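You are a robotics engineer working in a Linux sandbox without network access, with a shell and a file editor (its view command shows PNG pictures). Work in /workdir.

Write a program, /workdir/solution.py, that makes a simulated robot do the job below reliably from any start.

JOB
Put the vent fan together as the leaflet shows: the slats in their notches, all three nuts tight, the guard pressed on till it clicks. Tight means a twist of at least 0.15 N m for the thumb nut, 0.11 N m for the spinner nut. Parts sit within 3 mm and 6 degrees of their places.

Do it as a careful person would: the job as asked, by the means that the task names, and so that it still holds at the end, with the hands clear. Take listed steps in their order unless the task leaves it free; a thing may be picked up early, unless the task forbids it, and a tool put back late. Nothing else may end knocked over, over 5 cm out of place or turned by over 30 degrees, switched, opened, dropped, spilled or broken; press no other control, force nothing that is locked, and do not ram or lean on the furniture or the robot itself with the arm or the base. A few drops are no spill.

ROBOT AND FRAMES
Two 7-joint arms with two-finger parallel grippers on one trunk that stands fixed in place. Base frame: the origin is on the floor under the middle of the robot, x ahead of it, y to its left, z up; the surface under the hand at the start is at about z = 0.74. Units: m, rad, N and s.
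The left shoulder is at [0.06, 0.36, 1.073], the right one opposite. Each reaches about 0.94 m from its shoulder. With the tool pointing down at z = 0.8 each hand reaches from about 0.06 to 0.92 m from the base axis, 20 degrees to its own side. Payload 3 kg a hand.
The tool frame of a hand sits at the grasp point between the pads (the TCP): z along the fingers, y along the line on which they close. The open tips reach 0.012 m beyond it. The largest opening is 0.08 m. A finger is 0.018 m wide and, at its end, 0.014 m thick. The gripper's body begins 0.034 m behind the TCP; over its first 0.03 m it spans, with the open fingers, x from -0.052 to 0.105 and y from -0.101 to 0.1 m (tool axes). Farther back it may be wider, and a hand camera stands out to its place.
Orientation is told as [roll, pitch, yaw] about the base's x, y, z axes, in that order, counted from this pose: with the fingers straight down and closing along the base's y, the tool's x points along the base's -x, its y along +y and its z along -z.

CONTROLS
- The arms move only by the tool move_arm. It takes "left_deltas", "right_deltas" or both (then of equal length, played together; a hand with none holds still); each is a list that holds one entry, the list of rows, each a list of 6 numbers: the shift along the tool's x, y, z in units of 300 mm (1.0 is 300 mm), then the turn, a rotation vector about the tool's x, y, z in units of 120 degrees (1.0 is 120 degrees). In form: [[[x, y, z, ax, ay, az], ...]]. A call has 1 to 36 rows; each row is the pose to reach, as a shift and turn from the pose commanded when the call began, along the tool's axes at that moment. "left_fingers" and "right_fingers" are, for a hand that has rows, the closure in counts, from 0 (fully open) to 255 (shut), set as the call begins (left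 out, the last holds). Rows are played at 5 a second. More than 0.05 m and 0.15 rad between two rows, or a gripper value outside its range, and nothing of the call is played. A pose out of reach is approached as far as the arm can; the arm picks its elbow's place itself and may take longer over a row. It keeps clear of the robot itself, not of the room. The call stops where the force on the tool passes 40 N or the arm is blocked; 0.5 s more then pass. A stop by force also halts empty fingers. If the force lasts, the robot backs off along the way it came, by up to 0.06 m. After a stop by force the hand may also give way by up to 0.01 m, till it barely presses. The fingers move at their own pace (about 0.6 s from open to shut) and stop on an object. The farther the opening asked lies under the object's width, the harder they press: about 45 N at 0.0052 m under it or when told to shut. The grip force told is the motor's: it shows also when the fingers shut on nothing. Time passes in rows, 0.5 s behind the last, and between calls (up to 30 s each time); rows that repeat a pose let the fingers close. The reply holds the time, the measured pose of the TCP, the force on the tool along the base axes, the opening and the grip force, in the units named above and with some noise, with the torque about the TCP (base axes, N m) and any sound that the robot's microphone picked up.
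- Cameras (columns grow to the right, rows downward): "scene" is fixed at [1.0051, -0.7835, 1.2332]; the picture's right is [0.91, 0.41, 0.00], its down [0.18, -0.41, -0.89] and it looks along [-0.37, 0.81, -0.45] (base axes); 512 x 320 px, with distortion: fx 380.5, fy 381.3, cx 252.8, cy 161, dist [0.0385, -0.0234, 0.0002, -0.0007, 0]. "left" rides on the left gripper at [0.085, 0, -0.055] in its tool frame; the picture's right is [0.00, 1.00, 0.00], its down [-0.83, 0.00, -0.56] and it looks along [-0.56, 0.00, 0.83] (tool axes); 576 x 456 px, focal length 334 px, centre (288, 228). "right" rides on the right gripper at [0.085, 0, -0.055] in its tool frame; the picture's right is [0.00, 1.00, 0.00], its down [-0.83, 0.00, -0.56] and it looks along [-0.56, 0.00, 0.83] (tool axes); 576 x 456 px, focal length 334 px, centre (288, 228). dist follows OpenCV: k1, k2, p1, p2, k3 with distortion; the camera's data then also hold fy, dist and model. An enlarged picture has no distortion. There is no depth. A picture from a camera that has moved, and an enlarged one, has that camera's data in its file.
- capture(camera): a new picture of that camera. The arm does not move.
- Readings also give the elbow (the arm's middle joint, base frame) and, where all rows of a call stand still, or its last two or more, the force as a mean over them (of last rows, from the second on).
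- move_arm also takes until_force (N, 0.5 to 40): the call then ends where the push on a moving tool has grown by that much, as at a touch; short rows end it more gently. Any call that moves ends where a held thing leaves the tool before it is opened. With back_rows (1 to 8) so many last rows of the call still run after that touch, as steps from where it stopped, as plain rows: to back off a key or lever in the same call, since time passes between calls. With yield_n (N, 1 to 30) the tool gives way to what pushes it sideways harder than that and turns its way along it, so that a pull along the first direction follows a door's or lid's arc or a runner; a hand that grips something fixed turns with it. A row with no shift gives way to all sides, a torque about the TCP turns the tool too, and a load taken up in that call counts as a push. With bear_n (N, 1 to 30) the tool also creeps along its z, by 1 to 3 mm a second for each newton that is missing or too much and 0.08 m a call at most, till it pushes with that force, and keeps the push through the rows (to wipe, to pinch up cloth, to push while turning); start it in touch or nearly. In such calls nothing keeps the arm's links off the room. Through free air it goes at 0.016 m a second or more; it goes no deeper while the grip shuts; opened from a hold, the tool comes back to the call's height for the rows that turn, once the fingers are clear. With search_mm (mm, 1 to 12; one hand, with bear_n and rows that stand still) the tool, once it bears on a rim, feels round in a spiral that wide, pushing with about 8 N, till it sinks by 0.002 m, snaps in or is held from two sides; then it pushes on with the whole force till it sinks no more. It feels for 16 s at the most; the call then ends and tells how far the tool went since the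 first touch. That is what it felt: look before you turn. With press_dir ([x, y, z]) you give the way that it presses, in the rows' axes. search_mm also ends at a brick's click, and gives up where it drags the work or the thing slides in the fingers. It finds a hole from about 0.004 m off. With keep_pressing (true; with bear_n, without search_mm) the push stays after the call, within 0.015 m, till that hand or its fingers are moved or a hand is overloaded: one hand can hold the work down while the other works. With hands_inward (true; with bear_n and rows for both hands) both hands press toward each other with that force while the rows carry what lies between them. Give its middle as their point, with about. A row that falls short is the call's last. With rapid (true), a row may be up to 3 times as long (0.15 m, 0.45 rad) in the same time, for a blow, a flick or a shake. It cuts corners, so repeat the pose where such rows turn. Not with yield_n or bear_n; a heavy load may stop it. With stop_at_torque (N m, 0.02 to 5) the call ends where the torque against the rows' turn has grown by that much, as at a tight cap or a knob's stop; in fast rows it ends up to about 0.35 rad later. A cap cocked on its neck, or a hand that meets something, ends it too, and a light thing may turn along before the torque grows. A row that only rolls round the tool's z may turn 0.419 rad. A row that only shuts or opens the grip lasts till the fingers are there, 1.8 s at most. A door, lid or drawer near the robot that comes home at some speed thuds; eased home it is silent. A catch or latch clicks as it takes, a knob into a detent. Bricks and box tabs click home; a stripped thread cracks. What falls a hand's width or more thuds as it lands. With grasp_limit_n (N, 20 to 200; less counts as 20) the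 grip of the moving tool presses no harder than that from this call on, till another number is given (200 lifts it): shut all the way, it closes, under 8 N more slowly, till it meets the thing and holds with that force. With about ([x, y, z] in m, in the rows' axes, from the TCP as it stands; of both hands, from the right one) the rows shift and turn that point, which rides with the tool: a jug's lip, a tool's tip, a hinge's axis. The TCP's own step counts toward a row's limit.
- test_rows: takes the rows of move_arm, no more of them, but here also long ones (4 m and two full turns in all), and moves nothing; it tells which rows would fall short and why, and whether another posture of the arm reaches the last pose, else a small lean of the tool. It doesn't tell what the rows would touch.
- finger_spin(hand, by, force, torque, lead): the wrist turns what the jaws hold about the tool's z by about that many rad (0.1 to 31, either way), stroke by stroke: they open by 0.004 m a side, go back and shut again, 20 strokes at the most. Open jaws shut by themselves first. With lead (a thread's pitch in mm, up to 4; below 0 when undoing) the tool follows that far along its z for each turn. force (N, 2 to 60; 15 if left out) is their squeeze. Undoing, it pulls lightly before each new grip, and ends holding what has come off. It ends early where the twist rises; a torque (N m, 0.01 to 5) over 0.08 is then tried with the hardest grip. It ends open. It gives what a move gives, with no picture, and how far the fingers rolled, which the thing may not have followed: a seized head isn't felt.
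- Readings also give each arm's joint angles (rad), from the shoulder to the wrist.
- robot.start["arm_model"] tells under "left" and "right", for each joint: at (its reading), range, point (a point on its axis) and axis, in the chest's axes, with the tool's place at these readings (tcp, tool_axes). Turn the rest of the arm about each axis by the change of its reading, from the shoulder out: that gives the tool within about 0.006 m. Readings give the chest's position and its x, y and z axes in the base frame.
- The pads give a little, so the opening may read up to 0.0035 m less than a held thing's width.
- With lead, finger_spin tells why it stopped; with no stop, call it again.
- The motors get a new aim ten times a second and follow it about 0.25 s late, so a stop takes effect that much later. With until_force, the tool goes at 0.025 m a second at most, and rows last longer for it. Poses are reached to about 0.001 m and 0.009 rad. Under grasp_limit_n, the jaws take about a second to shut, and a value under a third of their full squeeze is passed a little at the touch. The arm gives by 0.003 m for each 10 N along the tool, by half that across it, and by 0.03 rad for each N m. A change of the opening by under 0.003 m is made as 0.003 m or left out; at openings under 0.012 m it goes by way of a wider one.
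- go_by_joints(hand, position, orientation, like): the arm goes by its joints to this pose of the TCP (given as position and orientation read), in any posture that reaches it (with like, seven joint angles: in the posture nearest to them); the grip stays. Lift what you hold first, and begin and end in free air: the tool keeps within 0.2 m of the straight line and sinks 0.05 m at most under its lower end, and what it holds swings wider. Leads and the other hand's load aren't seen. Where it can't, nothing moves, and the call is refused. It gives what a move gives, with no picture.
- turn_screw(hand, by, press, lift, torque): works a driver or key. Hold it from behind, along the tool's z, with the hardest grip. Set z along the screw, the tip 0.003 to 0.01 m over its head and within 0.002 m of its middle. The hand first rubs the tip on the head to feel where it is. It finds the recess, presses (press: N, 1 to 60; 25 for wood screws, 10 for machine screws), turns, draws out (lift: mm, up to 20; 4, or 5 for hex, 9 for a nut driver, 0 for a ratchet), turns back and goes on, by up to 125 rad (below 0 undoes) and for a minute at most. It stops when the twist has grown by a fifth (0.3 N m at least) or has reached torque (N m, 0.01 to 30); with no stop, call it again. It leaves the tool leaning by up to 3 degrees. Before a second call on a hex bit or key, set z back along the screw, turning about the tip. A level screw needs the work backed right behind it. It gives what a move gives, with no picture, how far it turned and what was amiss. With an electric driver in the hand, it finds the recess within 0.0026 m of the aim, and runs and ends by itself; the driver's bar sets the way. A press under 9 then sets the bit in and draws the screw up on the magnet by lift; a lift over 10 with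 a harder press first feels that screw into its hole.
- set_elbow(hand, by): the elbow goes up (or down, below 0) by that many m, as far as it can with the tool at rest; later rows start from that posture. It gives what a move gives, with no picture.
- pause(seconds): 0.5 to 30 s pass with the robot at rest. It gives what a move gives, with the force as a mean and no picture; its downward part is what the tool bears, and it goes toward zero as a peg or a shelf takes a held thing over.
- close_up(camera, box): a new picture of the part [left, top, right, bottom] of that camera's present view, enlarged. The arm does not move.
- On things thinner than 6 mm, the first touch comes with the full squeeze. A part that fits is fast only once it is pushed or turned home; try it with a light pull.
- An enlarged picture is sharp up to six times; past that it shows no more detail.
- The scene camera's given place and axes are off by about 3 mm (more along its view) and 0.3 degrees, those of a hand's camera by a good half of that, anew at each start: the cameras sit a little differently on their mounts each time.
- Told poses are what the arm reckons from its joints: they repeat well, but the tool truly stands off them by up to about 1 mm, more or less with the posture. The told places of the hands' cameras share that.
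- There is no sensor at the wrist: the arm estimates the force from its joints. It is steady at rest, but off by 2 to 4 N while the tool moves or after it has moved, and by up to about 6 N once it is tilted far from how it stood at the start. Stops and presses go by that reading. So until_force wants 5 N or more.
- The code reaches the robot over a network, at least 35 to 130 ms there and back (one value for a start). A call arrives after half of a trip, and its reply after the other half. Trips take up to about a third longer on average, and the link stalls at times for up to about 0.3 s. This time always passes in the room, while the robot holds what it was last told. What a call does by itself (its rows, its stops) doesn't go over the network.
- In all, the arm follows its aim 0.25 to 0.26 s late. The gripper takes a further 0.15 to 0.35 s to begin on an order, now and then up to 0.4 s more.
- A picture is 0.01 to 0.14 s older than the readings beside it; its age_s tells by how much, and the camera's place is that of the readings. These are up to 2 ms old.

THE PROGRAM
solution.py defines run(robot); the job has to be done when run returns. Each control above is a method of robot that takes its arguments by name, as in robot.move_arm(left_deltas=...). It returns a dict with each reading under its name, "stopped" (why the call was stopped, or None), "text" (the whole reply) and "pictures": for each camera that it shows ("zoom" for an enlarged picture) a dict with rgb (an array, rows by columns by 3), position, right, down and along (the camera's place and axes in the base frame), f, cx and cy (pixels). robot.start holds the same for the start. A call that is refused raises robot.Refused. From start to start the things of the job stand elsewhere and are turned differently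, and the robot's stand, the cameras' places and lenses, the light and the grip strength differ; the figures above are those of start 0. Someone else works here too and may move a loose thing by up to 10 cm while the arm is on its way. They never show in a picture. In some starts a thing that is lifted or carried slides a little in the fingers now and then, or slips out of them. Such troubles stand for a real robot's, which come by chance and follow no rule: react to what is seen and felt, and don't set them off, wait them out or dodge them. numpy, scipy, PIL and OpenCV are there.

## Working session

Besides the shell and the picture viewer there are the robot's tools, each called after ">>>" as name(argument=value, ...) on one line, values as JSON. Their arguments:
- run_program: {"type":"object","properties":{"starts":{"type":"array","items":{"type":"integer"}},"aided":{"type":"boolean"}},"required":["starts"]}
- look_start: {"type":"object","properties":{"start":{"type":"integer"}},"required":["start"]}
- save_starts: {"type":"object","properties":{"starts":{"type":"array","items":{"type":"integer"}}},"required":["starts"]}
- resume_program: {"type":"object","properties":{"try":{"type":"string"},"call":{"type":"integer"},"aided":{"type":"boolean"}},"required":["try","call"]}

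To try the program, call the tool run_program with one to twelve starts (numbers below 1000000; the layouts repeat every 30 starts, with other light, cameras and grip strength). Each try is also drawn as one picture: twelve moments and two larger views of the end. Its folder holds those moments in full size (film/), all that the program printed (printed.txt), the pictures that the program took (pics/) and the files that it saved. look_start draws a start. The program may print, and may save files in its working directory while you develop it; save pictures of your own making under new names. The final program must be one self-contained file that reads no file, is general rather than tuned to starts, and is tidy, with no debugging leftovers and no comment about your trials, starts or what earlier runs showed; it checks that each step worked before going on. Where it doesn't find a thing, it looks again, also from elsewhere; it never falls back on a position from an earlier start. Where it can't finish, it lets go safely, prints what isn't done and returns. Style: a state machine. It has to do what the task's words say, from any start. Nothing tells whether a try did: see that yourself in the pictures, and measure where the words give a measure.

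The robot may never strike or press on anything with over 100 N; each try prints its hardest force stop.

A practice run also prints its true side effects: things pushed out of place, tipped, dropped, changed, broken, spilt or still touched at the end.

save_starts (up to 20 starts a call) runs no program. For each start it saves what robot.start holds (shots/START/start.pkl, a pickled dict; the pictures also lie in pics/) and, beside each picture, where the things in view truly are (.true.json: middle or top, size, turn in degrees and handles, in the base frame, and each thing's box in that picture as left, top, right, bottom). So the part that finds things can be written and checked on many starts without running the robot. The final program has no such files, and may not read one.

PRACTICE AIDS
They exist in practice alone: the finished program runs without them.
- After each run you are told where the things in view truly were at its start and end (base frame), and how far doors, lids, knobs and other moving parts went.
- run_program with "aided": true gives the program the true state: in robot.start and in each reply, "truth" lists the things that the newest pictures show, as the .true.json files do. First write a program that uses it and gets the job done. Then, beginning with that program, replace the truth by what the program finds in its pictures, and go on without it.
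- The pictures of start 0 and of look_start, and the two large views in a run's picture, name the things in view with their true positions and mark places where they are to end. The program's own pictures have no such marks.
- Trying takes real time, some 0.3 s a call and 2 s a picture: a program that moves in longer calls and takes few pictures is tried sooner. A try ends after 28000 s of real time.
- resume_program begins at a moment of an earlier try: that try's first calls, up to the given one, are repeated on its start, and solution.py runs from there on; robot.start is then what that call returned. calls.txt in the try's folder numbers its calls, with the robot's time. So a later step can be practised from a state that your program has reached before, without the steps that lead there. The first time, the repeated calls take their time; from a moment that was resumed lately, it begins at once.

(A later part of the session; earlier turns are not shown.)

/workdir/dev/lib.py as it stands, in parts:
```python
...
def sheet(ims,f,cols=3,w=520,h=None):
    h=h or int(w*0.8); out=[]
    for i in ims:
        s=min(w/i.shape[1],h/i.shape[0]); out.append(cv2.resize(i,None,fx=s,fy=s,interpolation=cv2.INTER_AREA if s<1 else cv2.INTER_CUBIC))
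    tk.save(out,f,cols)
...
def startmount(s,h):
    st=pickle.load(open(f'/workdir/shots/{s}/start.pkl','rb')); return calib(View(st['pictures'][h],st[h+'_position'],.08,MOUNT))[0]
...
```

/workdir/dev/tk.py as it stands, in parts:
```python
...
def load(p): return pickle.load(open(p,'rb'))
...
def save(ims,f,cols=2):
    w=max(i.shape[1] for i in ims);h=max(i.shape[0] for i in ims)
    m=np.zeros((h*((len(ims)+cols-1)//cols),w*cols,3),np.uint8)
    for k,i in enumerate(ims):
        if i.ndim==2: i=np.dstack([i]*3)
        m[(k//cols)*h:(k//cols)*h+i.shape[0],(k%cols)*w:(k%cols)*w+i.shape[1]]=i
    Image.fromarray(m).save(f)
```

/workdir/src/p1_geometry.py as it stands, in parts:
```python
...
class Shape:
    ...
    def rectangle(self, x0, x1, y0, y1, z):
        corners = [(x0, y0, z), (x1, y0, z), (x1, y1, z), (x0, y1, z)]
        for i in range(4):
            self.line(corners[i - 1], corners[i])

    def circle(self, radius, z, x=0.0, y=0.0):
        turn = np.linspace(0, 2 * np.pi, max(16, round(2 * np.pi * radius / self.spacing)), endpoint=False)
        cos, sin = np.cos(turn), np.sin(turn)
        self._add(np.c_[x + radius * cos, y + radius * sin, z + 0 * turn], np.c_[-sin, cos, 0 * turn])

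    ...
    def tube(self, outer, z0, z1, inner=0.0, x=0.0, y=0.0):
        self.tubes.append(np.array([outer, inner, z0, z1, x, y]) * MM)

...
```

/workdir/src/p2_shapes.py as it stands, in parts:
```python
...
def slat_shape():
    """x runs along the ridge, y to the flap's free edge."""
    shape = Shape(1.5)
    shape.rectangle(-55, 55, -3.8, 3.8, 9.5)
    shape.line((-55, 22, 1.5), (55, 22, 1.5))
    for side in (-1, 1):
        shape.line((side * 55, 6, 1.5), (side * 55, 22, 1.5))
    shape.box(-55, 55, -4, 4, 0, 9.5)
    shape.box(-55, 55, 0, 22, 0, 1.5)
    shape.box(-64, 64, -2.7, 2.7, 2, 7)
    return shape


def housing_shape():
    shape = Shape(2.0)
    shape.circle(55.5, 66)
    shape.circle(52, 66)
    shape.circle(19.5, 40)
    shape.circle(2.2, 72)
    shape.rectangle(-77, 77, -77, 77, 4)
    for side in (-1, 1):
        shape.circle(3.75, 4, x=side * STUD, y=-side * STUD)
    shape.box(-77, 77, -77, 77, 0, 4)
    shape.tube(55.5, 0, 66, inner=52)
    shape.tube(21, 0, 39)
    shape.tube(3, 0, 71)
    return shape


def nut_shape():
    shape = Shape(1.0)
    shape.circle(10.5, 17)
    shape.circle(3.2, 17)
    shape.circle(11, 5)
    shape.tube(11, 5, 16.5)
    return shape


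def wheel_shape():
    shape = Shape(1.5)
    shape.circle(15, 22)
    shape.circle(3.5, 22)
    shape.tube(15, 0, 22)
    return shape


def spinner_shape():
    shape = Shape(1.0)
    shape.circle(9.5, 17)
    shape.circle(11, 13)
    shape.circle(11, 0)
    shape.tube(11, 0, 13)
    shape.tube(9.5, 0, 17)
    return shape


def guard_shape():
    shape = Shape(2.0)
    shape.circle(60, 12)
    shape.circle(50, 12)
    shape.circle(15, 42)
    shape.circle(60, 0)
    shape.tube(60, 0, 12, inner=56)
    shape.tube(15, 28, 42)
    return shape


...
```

```bash
cd /workdir; cat dev/tk.py; cat dev/e12.py; cat dev/lay.py; ls runs/*/*.pkl | awk -F/ '{a[$2]=a[$2]" "$3} END{for(k in a) print k, a[k]}' | sed 's/\.pkl//g' | sort; cat shots/0/pics/000_scene.true.json | head -c 3000; ls shots/0/pics
```

```text
import numpy as np, pickle, cv2, json
from PIL import Image
def load(p): return pickle.load(open(p,'rb'))
def axes(p): return np.array([p['right'],p['down'],p['along']],float)
def proj(p,X):
    q=(np.asarray(X,float)-p['position'])@axes(p).T
    return np.stack([p['f']*q[...,0]/q[...,2]+p['cx'],p.get('fy',p['f'])*q[...,1]/q[...,2]+p['cy']],-1)
def ray(p,uv):
    uv=np.asarray(uv,float)
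    d=np.stack([(uv[...,0]-p['cx'])/p['f'],(uv[...,1]-p['cy'])/p['f'],np.ones(uv.shape[:-1])],-1)@axes(p)
    return d
def back(p,uv,z):
    d=ray(p,uv); t=(z-p['position'][2])/d[...,2]
    return p['position']+d*t[...,None]
def rect(p,c,half,res=0.0002,grid=0.01,yaw=0):
    n=int(round(2*half/res))
    a=(np.arange(n)-(n-1)/2)*res
    V,U=np.meshgrid(a,a)  # rows = +x, cols=+y
    cs,sn=np.cos(yaw),np.sin(yaw)
    X=np.stack([c[0]+U*cs-V*sn,c[1]+U*sn+V*cs,np.full_like(U,c[2])],-1)
    uv=(proj(p,X)-0.5).astype(np.float32)
    im=cv2.remap(p['rgb'],uv[...,0],uv[...,1],cv2.INTER_CUBIC)
    if grid:
        k=int(half/grid)
        for i in range(-k,k+1):
            x=int(round((n-1)/2+i*grid/res))
            if 0<=x<n:
                im[x,::4]=(255,0,255); im[::4,x]=(255,0,255)
                cv2.putText(im,f'{i*grid*1000:.0f}',(x+1,10),0,0.35,(0,0,255)); cv2.putText(im,f'{i*grid*1000:.0f}',(0,x-1),0,0.35,(0,0,255))
    return im
def tri(obs):
    A=np.zeros((3,3));b=np.zeros(3)
    for p,uv in obs:
        d=ray(p,uv);d/=np.linalg.norm(d);M=np.eye(3)-np.outer(d,d);A+=M;b+=M@p['position']
    return np.linalg.solve(A,b)
def save(ims,f,cols=2):
    w=max(i.shape[1] for i in ims);h=max(i.shape[0] for i in ims)
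    m=np.zeros((h*((len(ims)+cols-1)//cols),w*cols,3),np.uint8)
    for k,i in enumerate(ims):
        if i.ndim==2: i=np.dstack([i]*3)
        m[(k//cols)*h:(k//cols)*h+i.shape[0],(k%cols)*w:(k%cols)*w+i.shape[1]]=i
    Image.fromarray(m).save(f)
def snap(b,cam,name,box=None):
    r=b.r.capture(camera=cam) if box is None else b.r.close_up(camera=cam,box=box)
    p=dict(r['pictures'][cam if box is None else 'zoom'])
    p['reply']={k:v for k,v in r.items() if k!='pictures'}; p['last']={k:v for k,v in b.last.items() if k!='pictures'}
    pickle.dump(p,open(name+'.pkl','wb'))
def run(robot):
    b=B(robot)
    print('wall',time.time())
    fr=truth(robot,'louvre frame')[0]; F=np.array(fr['centre'][:2]); lf=truth(robot,'fan leaflet')[0]['centre'][0]+0.096
    park={'left':[0.48,0.42,1.0],'right':[0.45,-0.48,1.0]}
    for h in park:
        p,R=b.pose(h); b.move(h,[p[0],p[1],max(p[2],1.03)],R); b.move(h,[*park[h][:2],1.03],ori(0)); b.move(h,park[h],ori(0))
    for h,sg in(('right',-1),('left',1)):
        b.move(h,[lf+0.12,F[1]+sg*0.25,1.03],ori(0),hold=1); snap(b,h,h+'_over')
        b.move(h,[F[0]-0.03,F[1],0.92],ori(0),hold=1)
        for i,yaw in enumerate((0,-sg*90,-sg*180,-sg*90,0,sg*70)):
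            R=ori(np.radians(yaw))
            b.move(h,[F[0]-0.03,F[1],0.88],R,hold=2); snap(b,h,f'{h}_cal{i}')
        b.move(h,[F[0]-0.03,F[1],0.88],ori(0),hold=2)
        for w in(0.08,0.04,0.02):
            grip(b,h,cnt(w),3); snap(b,h,f'{h}_fing{int(w*1000)}',[288-125 if w<0.06 else 60,270,288+125 if w<0.06 else 516,456])
        b.move(h,[lf+0.12,F[1]+sg*0.25,1.0],ori(0)); b.move(h,park[h],ori(0))
    # clearance
    C=np.array([max(lf+0.133,0.6),0.0])
    b.move('right',[C[0],C[1]-0.2,0.9],ori(1.57));b.move('right',[C[0],C[1]-0.093,0.86],ori(1.57))
    b.move('left',[C[0],C[1]+0.3,0.9],ori(-1.57))
    for ryaw in(58,90,122):
      b.move('right',[C[0],C[1]-0.093,0.86],ori(np.radians(ryaw)))
      for lyaw in(-90,90):
        for tilt in(0,10,20,30):
            R=Rot.from_rotvec([-np.radians(tilt),0,0]).as_matrix()@ori(np.radians(lyaw))
            p0,Rc=b.pose('left')
            rv=Rot.from_matrix(Rc.T@R).as_rotvec()
            rows=[[*(Rc.T@(np.array([C[0],C[1]+y,0.83])-p0)/0.3),*(rv/(2*np.pi/3))] for y in np.arange(0.2,0.0,-0.01)]
            t=robot.test_rows(left_deltas=[[[float(x) for x in r] for r in rows]])['text']
            print('CLEAR',ryaw,lyaw,tilt,[l for l in t.split('\n') if 'row' in l][0][:160])
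    print('wall',time.time())
import json,glob,numpy as np,cv2
ims=[]
for s in range(15):
    th={}
    for f in glob.glob(f'shots/{s}/pics/*.true.json'):
        for t in json.load(open(f))['things']: th[(t['name'],tuple(t['centre']))]=t
    im=np.full((330,400,3),255,np.uint8)
    P=lambda x,y:(int(200-y*330),int(325-x*330))
    for t in th.values():
        c=np.array(t['centre'][:2]);a=np.radians(t['yaw']);R=np.array([[np.cos(a),-np.sin(a)],[np.sin(a),np.cos(a)]])
        pts=[P(*(c+R@(np.array(k)*t['size'][:2])/2)) for k in((1,1),(1,-1),(-1,-1),(-1,1))]
        cv2.polylines(im,[np.array(pts)],True,(200,0,0) if 'frame' in t['name'] else (0,120,0) if 'tray' in t['name'] else (0,0,0),1)
        if 'frame' in t['name']:
            u=np.array([np.cos(a-np.pi/2),np.sin(a-np.pi/2)]);v=np.array([-u[1],u[0]])
            for k in(1,-1): cv2.circle(im,P(*(c+k*0.066*(u-v))),2,(200,0,0),-1)
            cv2.line(im,P(*(c+.07*u+.03*v)),P(*(c+.07*u-.03*v)),(255,0,0),3)
    for y in(.36,-.36): cv2.circle(im,P(.06,y),int(.8*330),(0,0,255),1)
    cv2.putText(im,str(s),(5,20),0,.7,(0,0,0))
    ims.append(im)
    print(s,[(t['name'][:12],t['centre'][:2],t['yaw']) for t in th.values() if any(k in t['name'] for k in('frame','tray','leaflet'))],len(th))
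import sys;sys.path.insert(0,'dev');import tk
tk.save(ims,'pics/lay.png',4)
003_start0  fr_a fr_b frz_a frz_b gu_b gu_bz ho_a ho_b hoz_a hoz_b hozz_a hozz_b leaf leaf_00 leaf_01 leaf_02 leaf_10 leaf_11 leaf_12 leaf_20 leaf_21 leaf_22 sl_a sl_az sl_b sl_bz sl_c sl_cz wh_a wh_az wh_b wh_bz
004_start0  fing fingc fingcz fingz front frontz frontzc g1 gw n1 n2 nuts poses sg side sidez sidezc sn1 sn2 sw w1
005_start0  h_done_sc h_held h_held_sc h_in h_over h_pre s_done s_done_sc s_held s_in0 s_in1 s_in2 s_in3 s_over0 s_over1 s_over2 s_over3 s_pre
006_start0  rack0 rack1 rack2 rackz0 rackz1 rackz2
007_start0  n_held n_heldz n_on n_on_sc n_over s_done
012_start0  sp_held sp_heldz sp_on sp_over two_a two_b w_done w_donez w_held w_on w_over
015_start0  g_a g_b g_held g_over g_over2 sp_done sp_donez
016_start0  g_done g_on g_on2 g_sc
017_start0  left_cal0 left_cal1 left_cal2 left_cal3 left_cal4 left_cal5 left_fing20 left_fing40 left_fing80 left_over right_cal0 right_cal1 right_cal2 right_cal3 right_cal4 right_cal5 right_fing20 right_fing40 right_fing80 right_over
017_start10  left_cal0 left_cal1 left_cal2 left_cal3 left_cal4 left_cal5 left_fing20 left_fing40 left_fing80 left_over right_cal0 right_cal1 right_cal2 right_cal3 right_cal4 right_cal5 right_fing20 right_fing40 right_fing80 right_over
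017_start3  left_cal0 left_cal1 left_cal2 left_cal3 left_cal4 left_cal5 left_fing20 left_fing40 left_fing80 left_over right_cal0 right_cal1 right_cal2 right_cal3 right_cal4 right_cal5 right_fing20 right_fing40 right_fing80 right_over
017_start5  left_cal0 left_cal1 left_cal2 left_cal3 left_cal4 left_cal5 left_fing20 left_fing40 left_fing80 left_over right_cal0 right_cal1 right_cal2 right_cal3 right_cal4 right_cal5 right_fing20 right_fing40 right_fing80 right_over
{"time_s": 0.0, "things": [{"name": "louvre frame", "centre": [0.644, -0.014, 0.755], "size": [0.16, 0.16, 0.03], "yaw": 90.0, "tilt": 0, "foot_top_z": [0.74, 0.77], "box": [204, 157, 287, 206]}, {"name": "louvre slat", "centre": [0.711, 0.174, 0.749], "size": [0.128, 0.026, 0.01], "yaw": -178.0, "tilt": 0, "foot_top_z": [0.744, 0.753], "box": [273, 151, 316, 163]}, {"name": "louvre slat", "centre": [0.71, 0.229, 0.749], "size": [0.128, 0.026, 0.01], "yaw": -178.0, "tilt": 0, "foot_top_z": [0.744, 0.753], "box": [280, 145, 321, 155]}, {"name": "louvre slat", "centre": [0.708, 0.284, 0.749], "size": [0.128, 0.026, 0.01], "yaw": -178.0, "tilt": 0, "foot_top_z": [0.744, 0.753], "box": [285, 138, 325, 147]}, {"name": "louvre slat", "centre": [0.707, 0.339, 0.749], "size": [0.128, 0.026, 0.01], "yaw": -178.0, "tilt": 0, "foot_top_z": [0.744, 0.753], "box": [290, 132, 329, 141]}, {"name": "motor housing", "centre": [0.592, -0.295, 0.78], "size": [0.154, 0.154, 0.072], "yaw": 90.0, "tilt": 0, "foot_top_z": [0.744, 0.816], "box": [107, 198, 217, 277]}, {"name": "fan wheel", "centre": [0.559, 0.321, 0.755], "size": [0.091, 0.096, 0.022], "yaw": 92.0, "tilt": 0, "foot_top_z": [0.744, 0.766], "box": [253, 123, 280, 136]}, {"name": "thumb nut", "centre": [0.725, -0.37, 0.752], "size": [0.023, 0.023, 0.017], "yaw": 90.0, "tilt":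 0, "foot_top_z": [0.744, 0.761], "box": [195, 273, 209, 289]}, {"name": "thumb nut", "centre": [0.725, -0.3, 0.752], "size": [0.023, 0.023, 0.017], "yaw": 90.0, "tilt": 0, "foot_top_z": [0.744, 0.761], "box": [215, 250, 228, 263]}, {"name": "spinner nut", "centre": [0.725, -0.225, 0.753], "size": [0.023, 0.023, 0.018], "yaw": 90.0, "tilt": 0, "foot_top_z": [0.744, 0.762], "box": [233, 228, 245, 241]}, {"name": "finger guard", "centre": [0.563, 0.193, 0.765], "size": [0.12, 0.12, 0.042], "yaw": 92.0, "tilt": 0, "foot_top_z": [0.744, 0.786], "box": [232, 131, 271, 154]}, {"name": "fan leaflet", "centre": [0.372, -0.037, 0.873], "size": [0.42, 0.193, 0.265], "yaw": 89.0, "tilt": 0, "foot_top_z": [0.74, 1.005], "box": [53, 63, 222, 214]}, {"name": "fan housing tray", "centre": [0.64, -0.295, 0.747], "size": [0.25, 0.28, 0.014], "yaw": 90.0, "tilt": 0, "foot_top_z": [0.74, 0.754], "box": [83, 197, 272, 318]}, {"name": "slat tray", "centre": [0.641, 0.255, 0.747], "size": [0.26, 0.3, 0.014], "yaw": 92.0, "tilt": 0, "foot_top_z": [0.74, 0.754], "box": [222, 120, 338, 169]}]}000_left.json
000_left.png
000_left.true.json
000_right.json
000_right.png
000_right.true.json
000_scene.json
000_scene.png
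000_scene.true.json
```

View /workdir/start0/pics/000_scene.png

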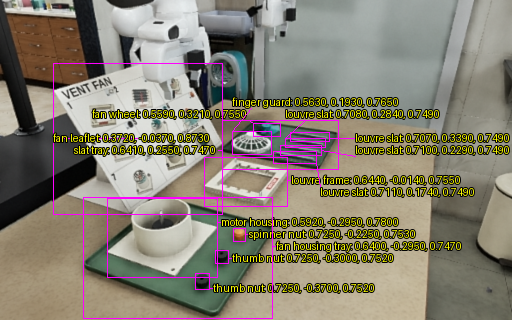

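```bash
cd /workdir/dev; cat > v1.py <<'E'
from lib import *
ims=[]
for s in (0,3,5,10):
    for h in ('left','right'):
        ims.append(pickle.load(open(f'../runs/017_start{s}/{h}_over.pkl','rb'))['rgb'])
tk.save([ims[i] for i in (0,2,4,1,3,7)],'../pics/m.png',3)
E
python v1.py; python t3.py > /dev/null; cp ../pics/m.png ../pics/m2.png; python v1.py
```

```text
(no output)
```

View /workdir/pics/m.png

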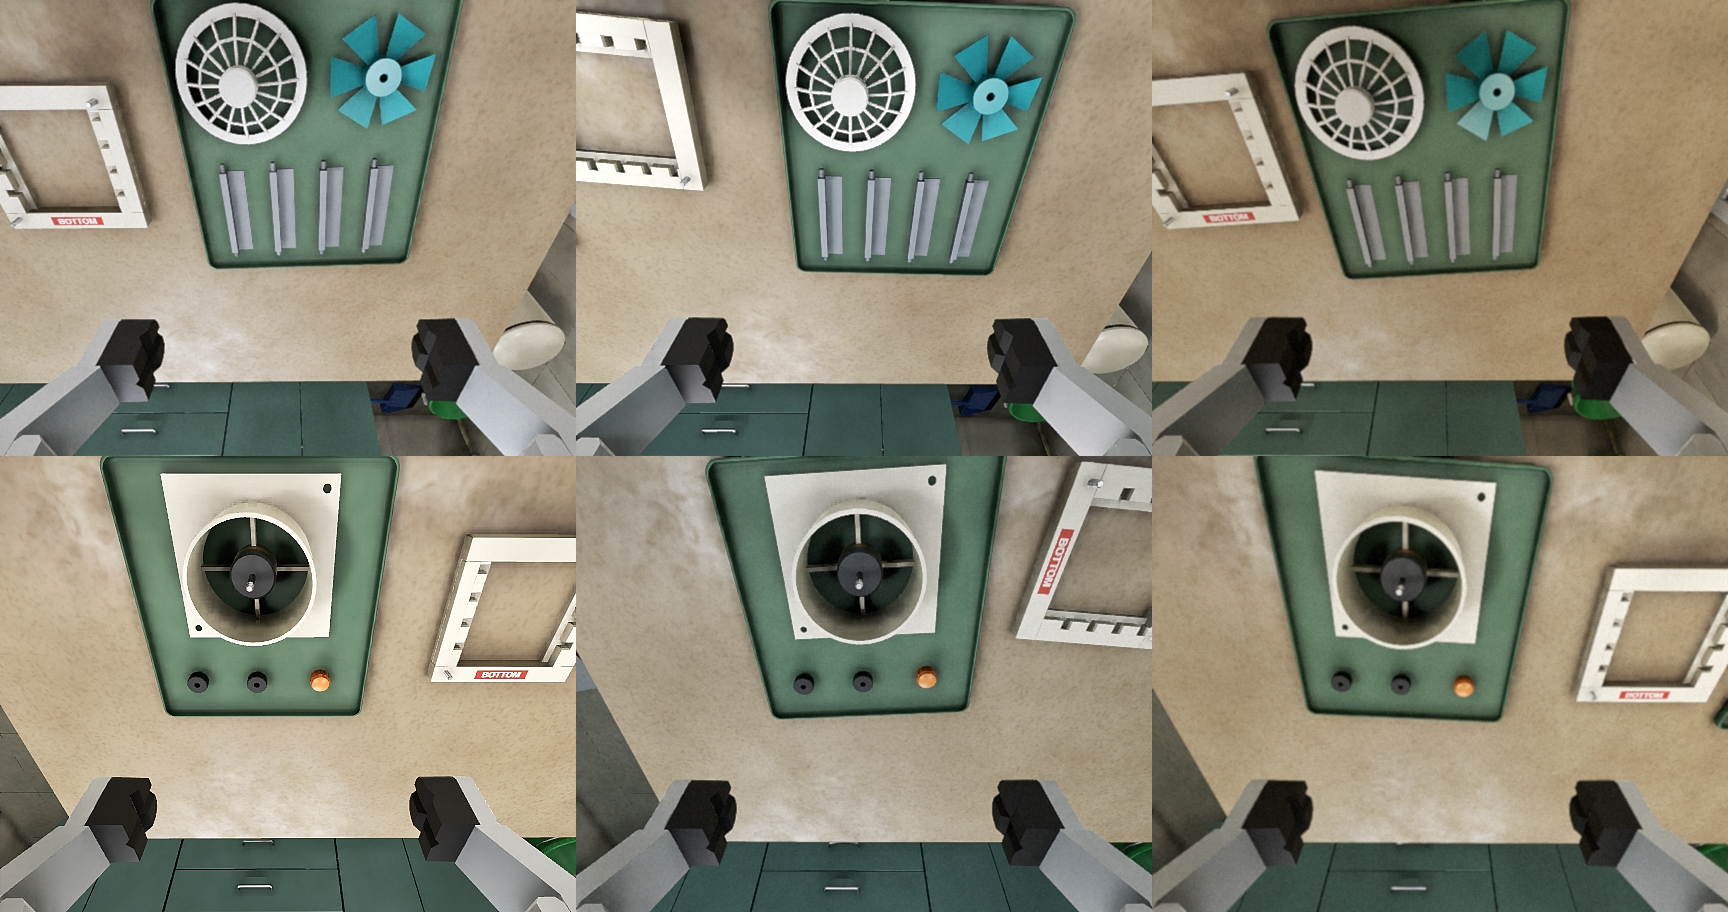

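View /workdir/pics/m2.png

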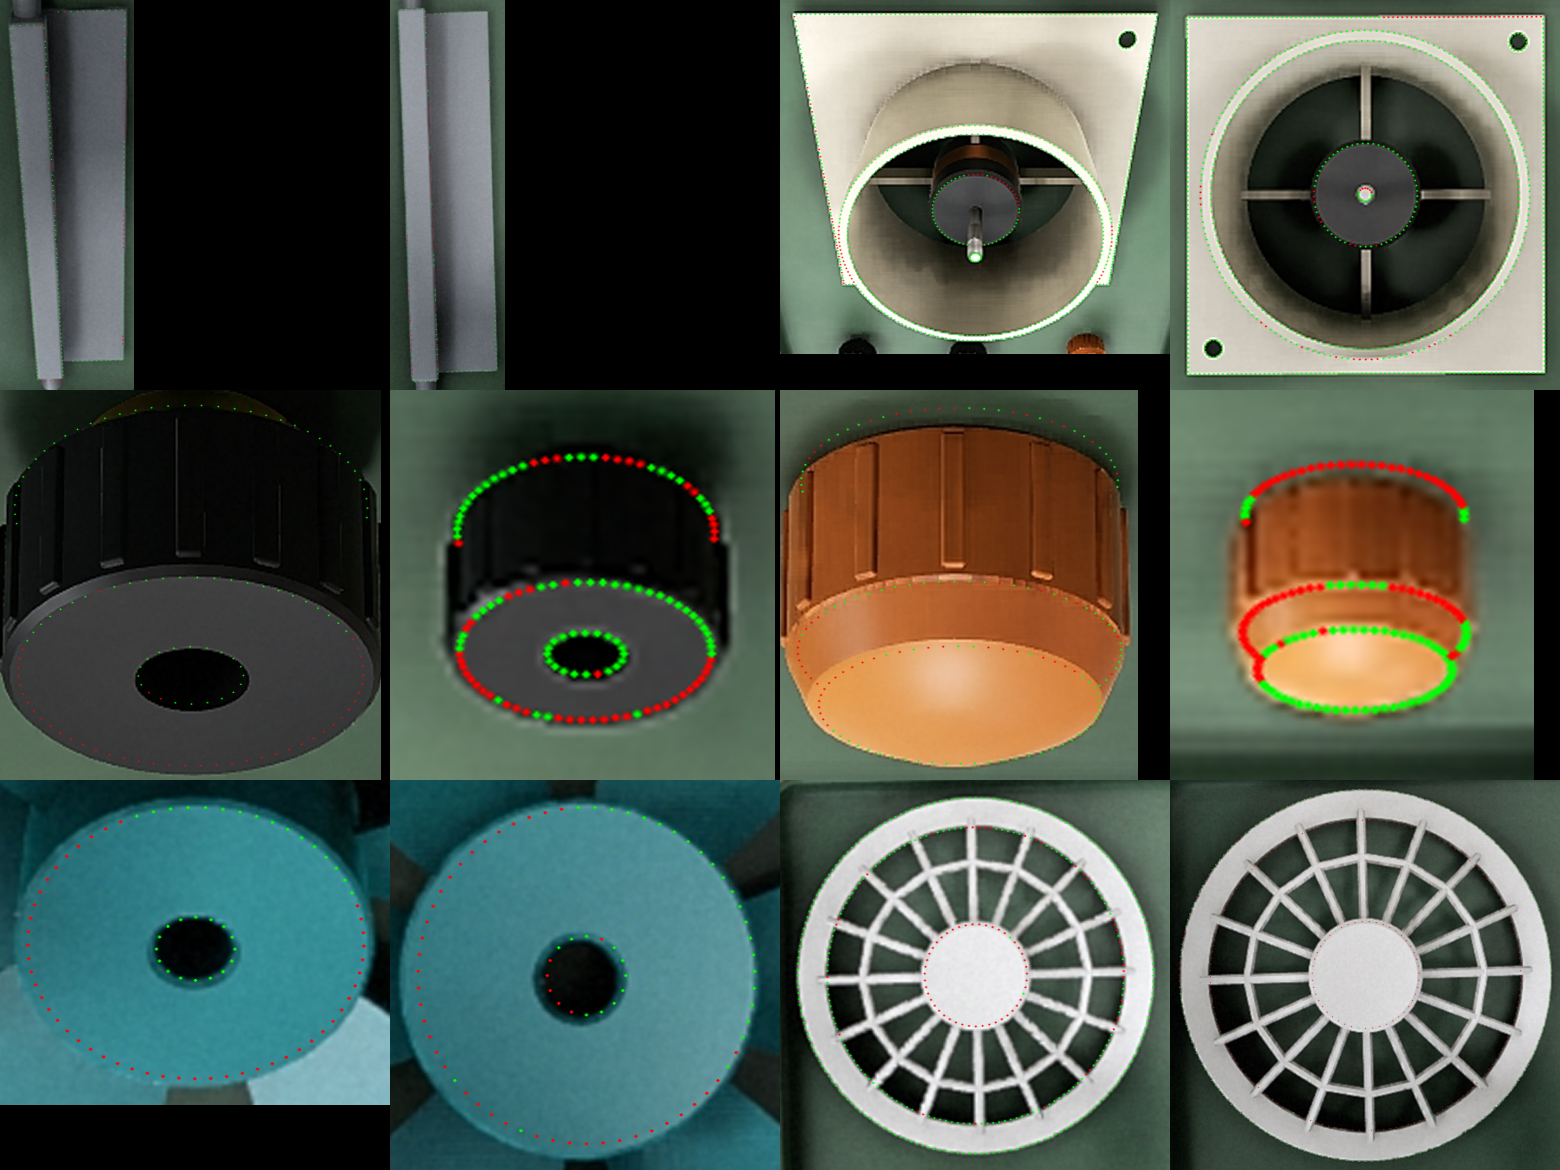

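```bash
cd /workdir/dev; python - <<'E'
import re
p='../src/p2_shapes.py'; s=open(p).read()
s=s.replace("shape.rectangle(-55, 55, -3.8, 3.8, 9.5)","shape.rectangle(-55, 55, -3.8, 3.8, 9)").replace("(-55, 22, 1.5), (55, 22, 1.5)","(-55, 22.2, 1.5), (55, 22.2, 1.5)").replace("shape.box(-55, 55, -4, 4, 0, 9.5)","shape.box(-55, 55, -3.8, 3.8, 0, 9)")
s=s.replace("shape.circle(19.5, 40)","shape.circle(19.1, 40.5)").replace("shape.circle(2.2, 72)","shape.circle(2, 72)").replace("shape.rectangle(-77, 77, -77, 77, 4)","shape.rectangle(-77.1, 77.1, -77.1, 77.1, 4)")
s=s.replace("""    shape.circle(10.5, 17)
    shape.circle(3.2, 17)
    shape.circle(11, 5)
    shape.tube(11, 5, 16.5)""","""    shape.circle(11.3, 16.7)
    shape.circle(3.3, 17)
    shape.circle(11.3, 5)
    shape.tube(11.3, 5, 16.7)""")
s=s.replace("""    shape.circle(15, 22)
    shape.circle(3.5, 22)
    shape.tube(15, 0, 22)""","""    shape.circle(15.8, 21.7)
    shape.circle(3.6, 21.6)
    shape.tube(15.8, 0, 21.6)""")
s=s.replace("""    shape.circle(9.5, 17)
    shape.circle(11, 13)
    shape.circle(11, 0)
    shape.tube(11, 0, 13)
    shape.tube(9.5, 0, 17)""","""    shape.circle(10, 16.8)
    shape.circle(11.5, 13)
    shape.circle(11.4, 2.5)
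    shape.tube(11.4, 2.5, 13)
    shape.tube(10, 0, 16.8)""")
s=s.replace("""    shape.circle(60, 12)
    shape.circle(50, 12)
    shape.circle(15, 42)
    shape.circle(60, 0)
    shape.tube(60, 0, 12, inner=56)
    shape.tube(15, 28, 42)""","""    shape.circle(60, 11.6)
    shape.circle(50.5, 11.6)
    shape.circle(15.6, 41.7)
    shape.circle(60, 0)
    shape.tube(60, 0, 11.6, inner=56)
    shape.tube(15.6, 28, 41.7)""")
open(p,'w').write(s)
E
python t3.py nut spinner wheel guard; cat > v2.py <<'E'
from lib import *
M=startmount(0,'left')
ims=[]
for n in ('003_start0/wh_b','003_start0/wh_a','004_start0/w1','004_start0/sw','012_start0/w_held','012_start0/w_over','012_start0/w_done','015_start0/g_held'):
    ims.append(pickle.load(open(f'../runs/{n}.pkl','rb'))['rgb'])
sheet(ims,'../pics/m2.png',4,440,350)
E
python v2.py
```

```text
80 [-1.25 -0.04  2.35  0.05  0.01 -0.03]
20 [-1.13 -0.08  2.27  0.03  0.03 -0.02]
nut [ 726.11 -298.67  744.      0.      0.      0.  ] 0.73
g0 p0=[11.3  0.  16.7] out=[ 1.  0. -0.] n=213 found=0.98 w=0.70 lat,z=[0.09 0.09] latonly=0.09
g1 p0=[ 3.3  0.  17. ] out=[ 1.  0. -0.] n=63 found=0.92 w=0.74 lat,z=[0.13 0.  ] latonly=0.13
g2 p0=[11.3  0.   5. ] out=[ 1.  0. -0.] n=112 found=0.91 w=0.62 lat,z=[0.13 0.16] latonly=0.03
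spinner [ 725.94 -225.86  744.      0.     -0.     -0.  ] 0.76
g0 p0=[10.   0.  16.8] out=[ 1.  0. -0.] n=189 found=1.00 w=0.86 lat,z=[0.04 0.01] latonly=0.04
g1 p0=[11.5  0.  13. ] out=[ 1.  0. -0.] n=142 found=1.00 w=0.68 lat,z=[ 0.22 -0.07] latonly=0.25
g2 p0=[11.4  0.   2.5] out=[ 1.  0. -0.] n=117 found=1.00 w=0.58 lat,z=[ 0.17 -0.57] latonly=0.47
wheel [559.28 321.92 744.     0.    -0.    -0.  ] 0.87
g0 p0=[15.8  0.  21.7] out=[ 1.  0. -0.] n=330 found=1.00 w=0.80 lat,z=[ 0.06 -0.13] latonly=0.05
g1 p0=[ 3.6  0.  21.6] out=[ 1.  0. -0.] n=80 found=1.00 w=0.80 lat,z=[-0.06 -0.35] latonly=-0.05
guard [562.76 194.34 744.    -0.    -0.     0.  ] 0.71
g0 p0=[60.   0.  11.6] out=[ 1.  0. -0.] n=921 found=0.98 w=0.82 lat,z=[ 0.07 -0.38] latonly=-0.01
g1 p0=[50.5  0.  11.6] out=[ 1.  0. -0.] n=764 found=0.99 w=0.71 lat,z=[ 0.22 -0.13] latonly=0.20
g2 p0=[15.6  0.  41.7] out=[ 1.  0. -0.] n=245 found=0.96 w=0.53 lat,z=[ 0.38 -0.12] latonly=0.36
g3 p0=[60.  0.  0.] out=[ 1.  0. -0.] n=192 found=0.94 w=0.56 lat,z=[-0.08  0.14] latonly=-0.13
```

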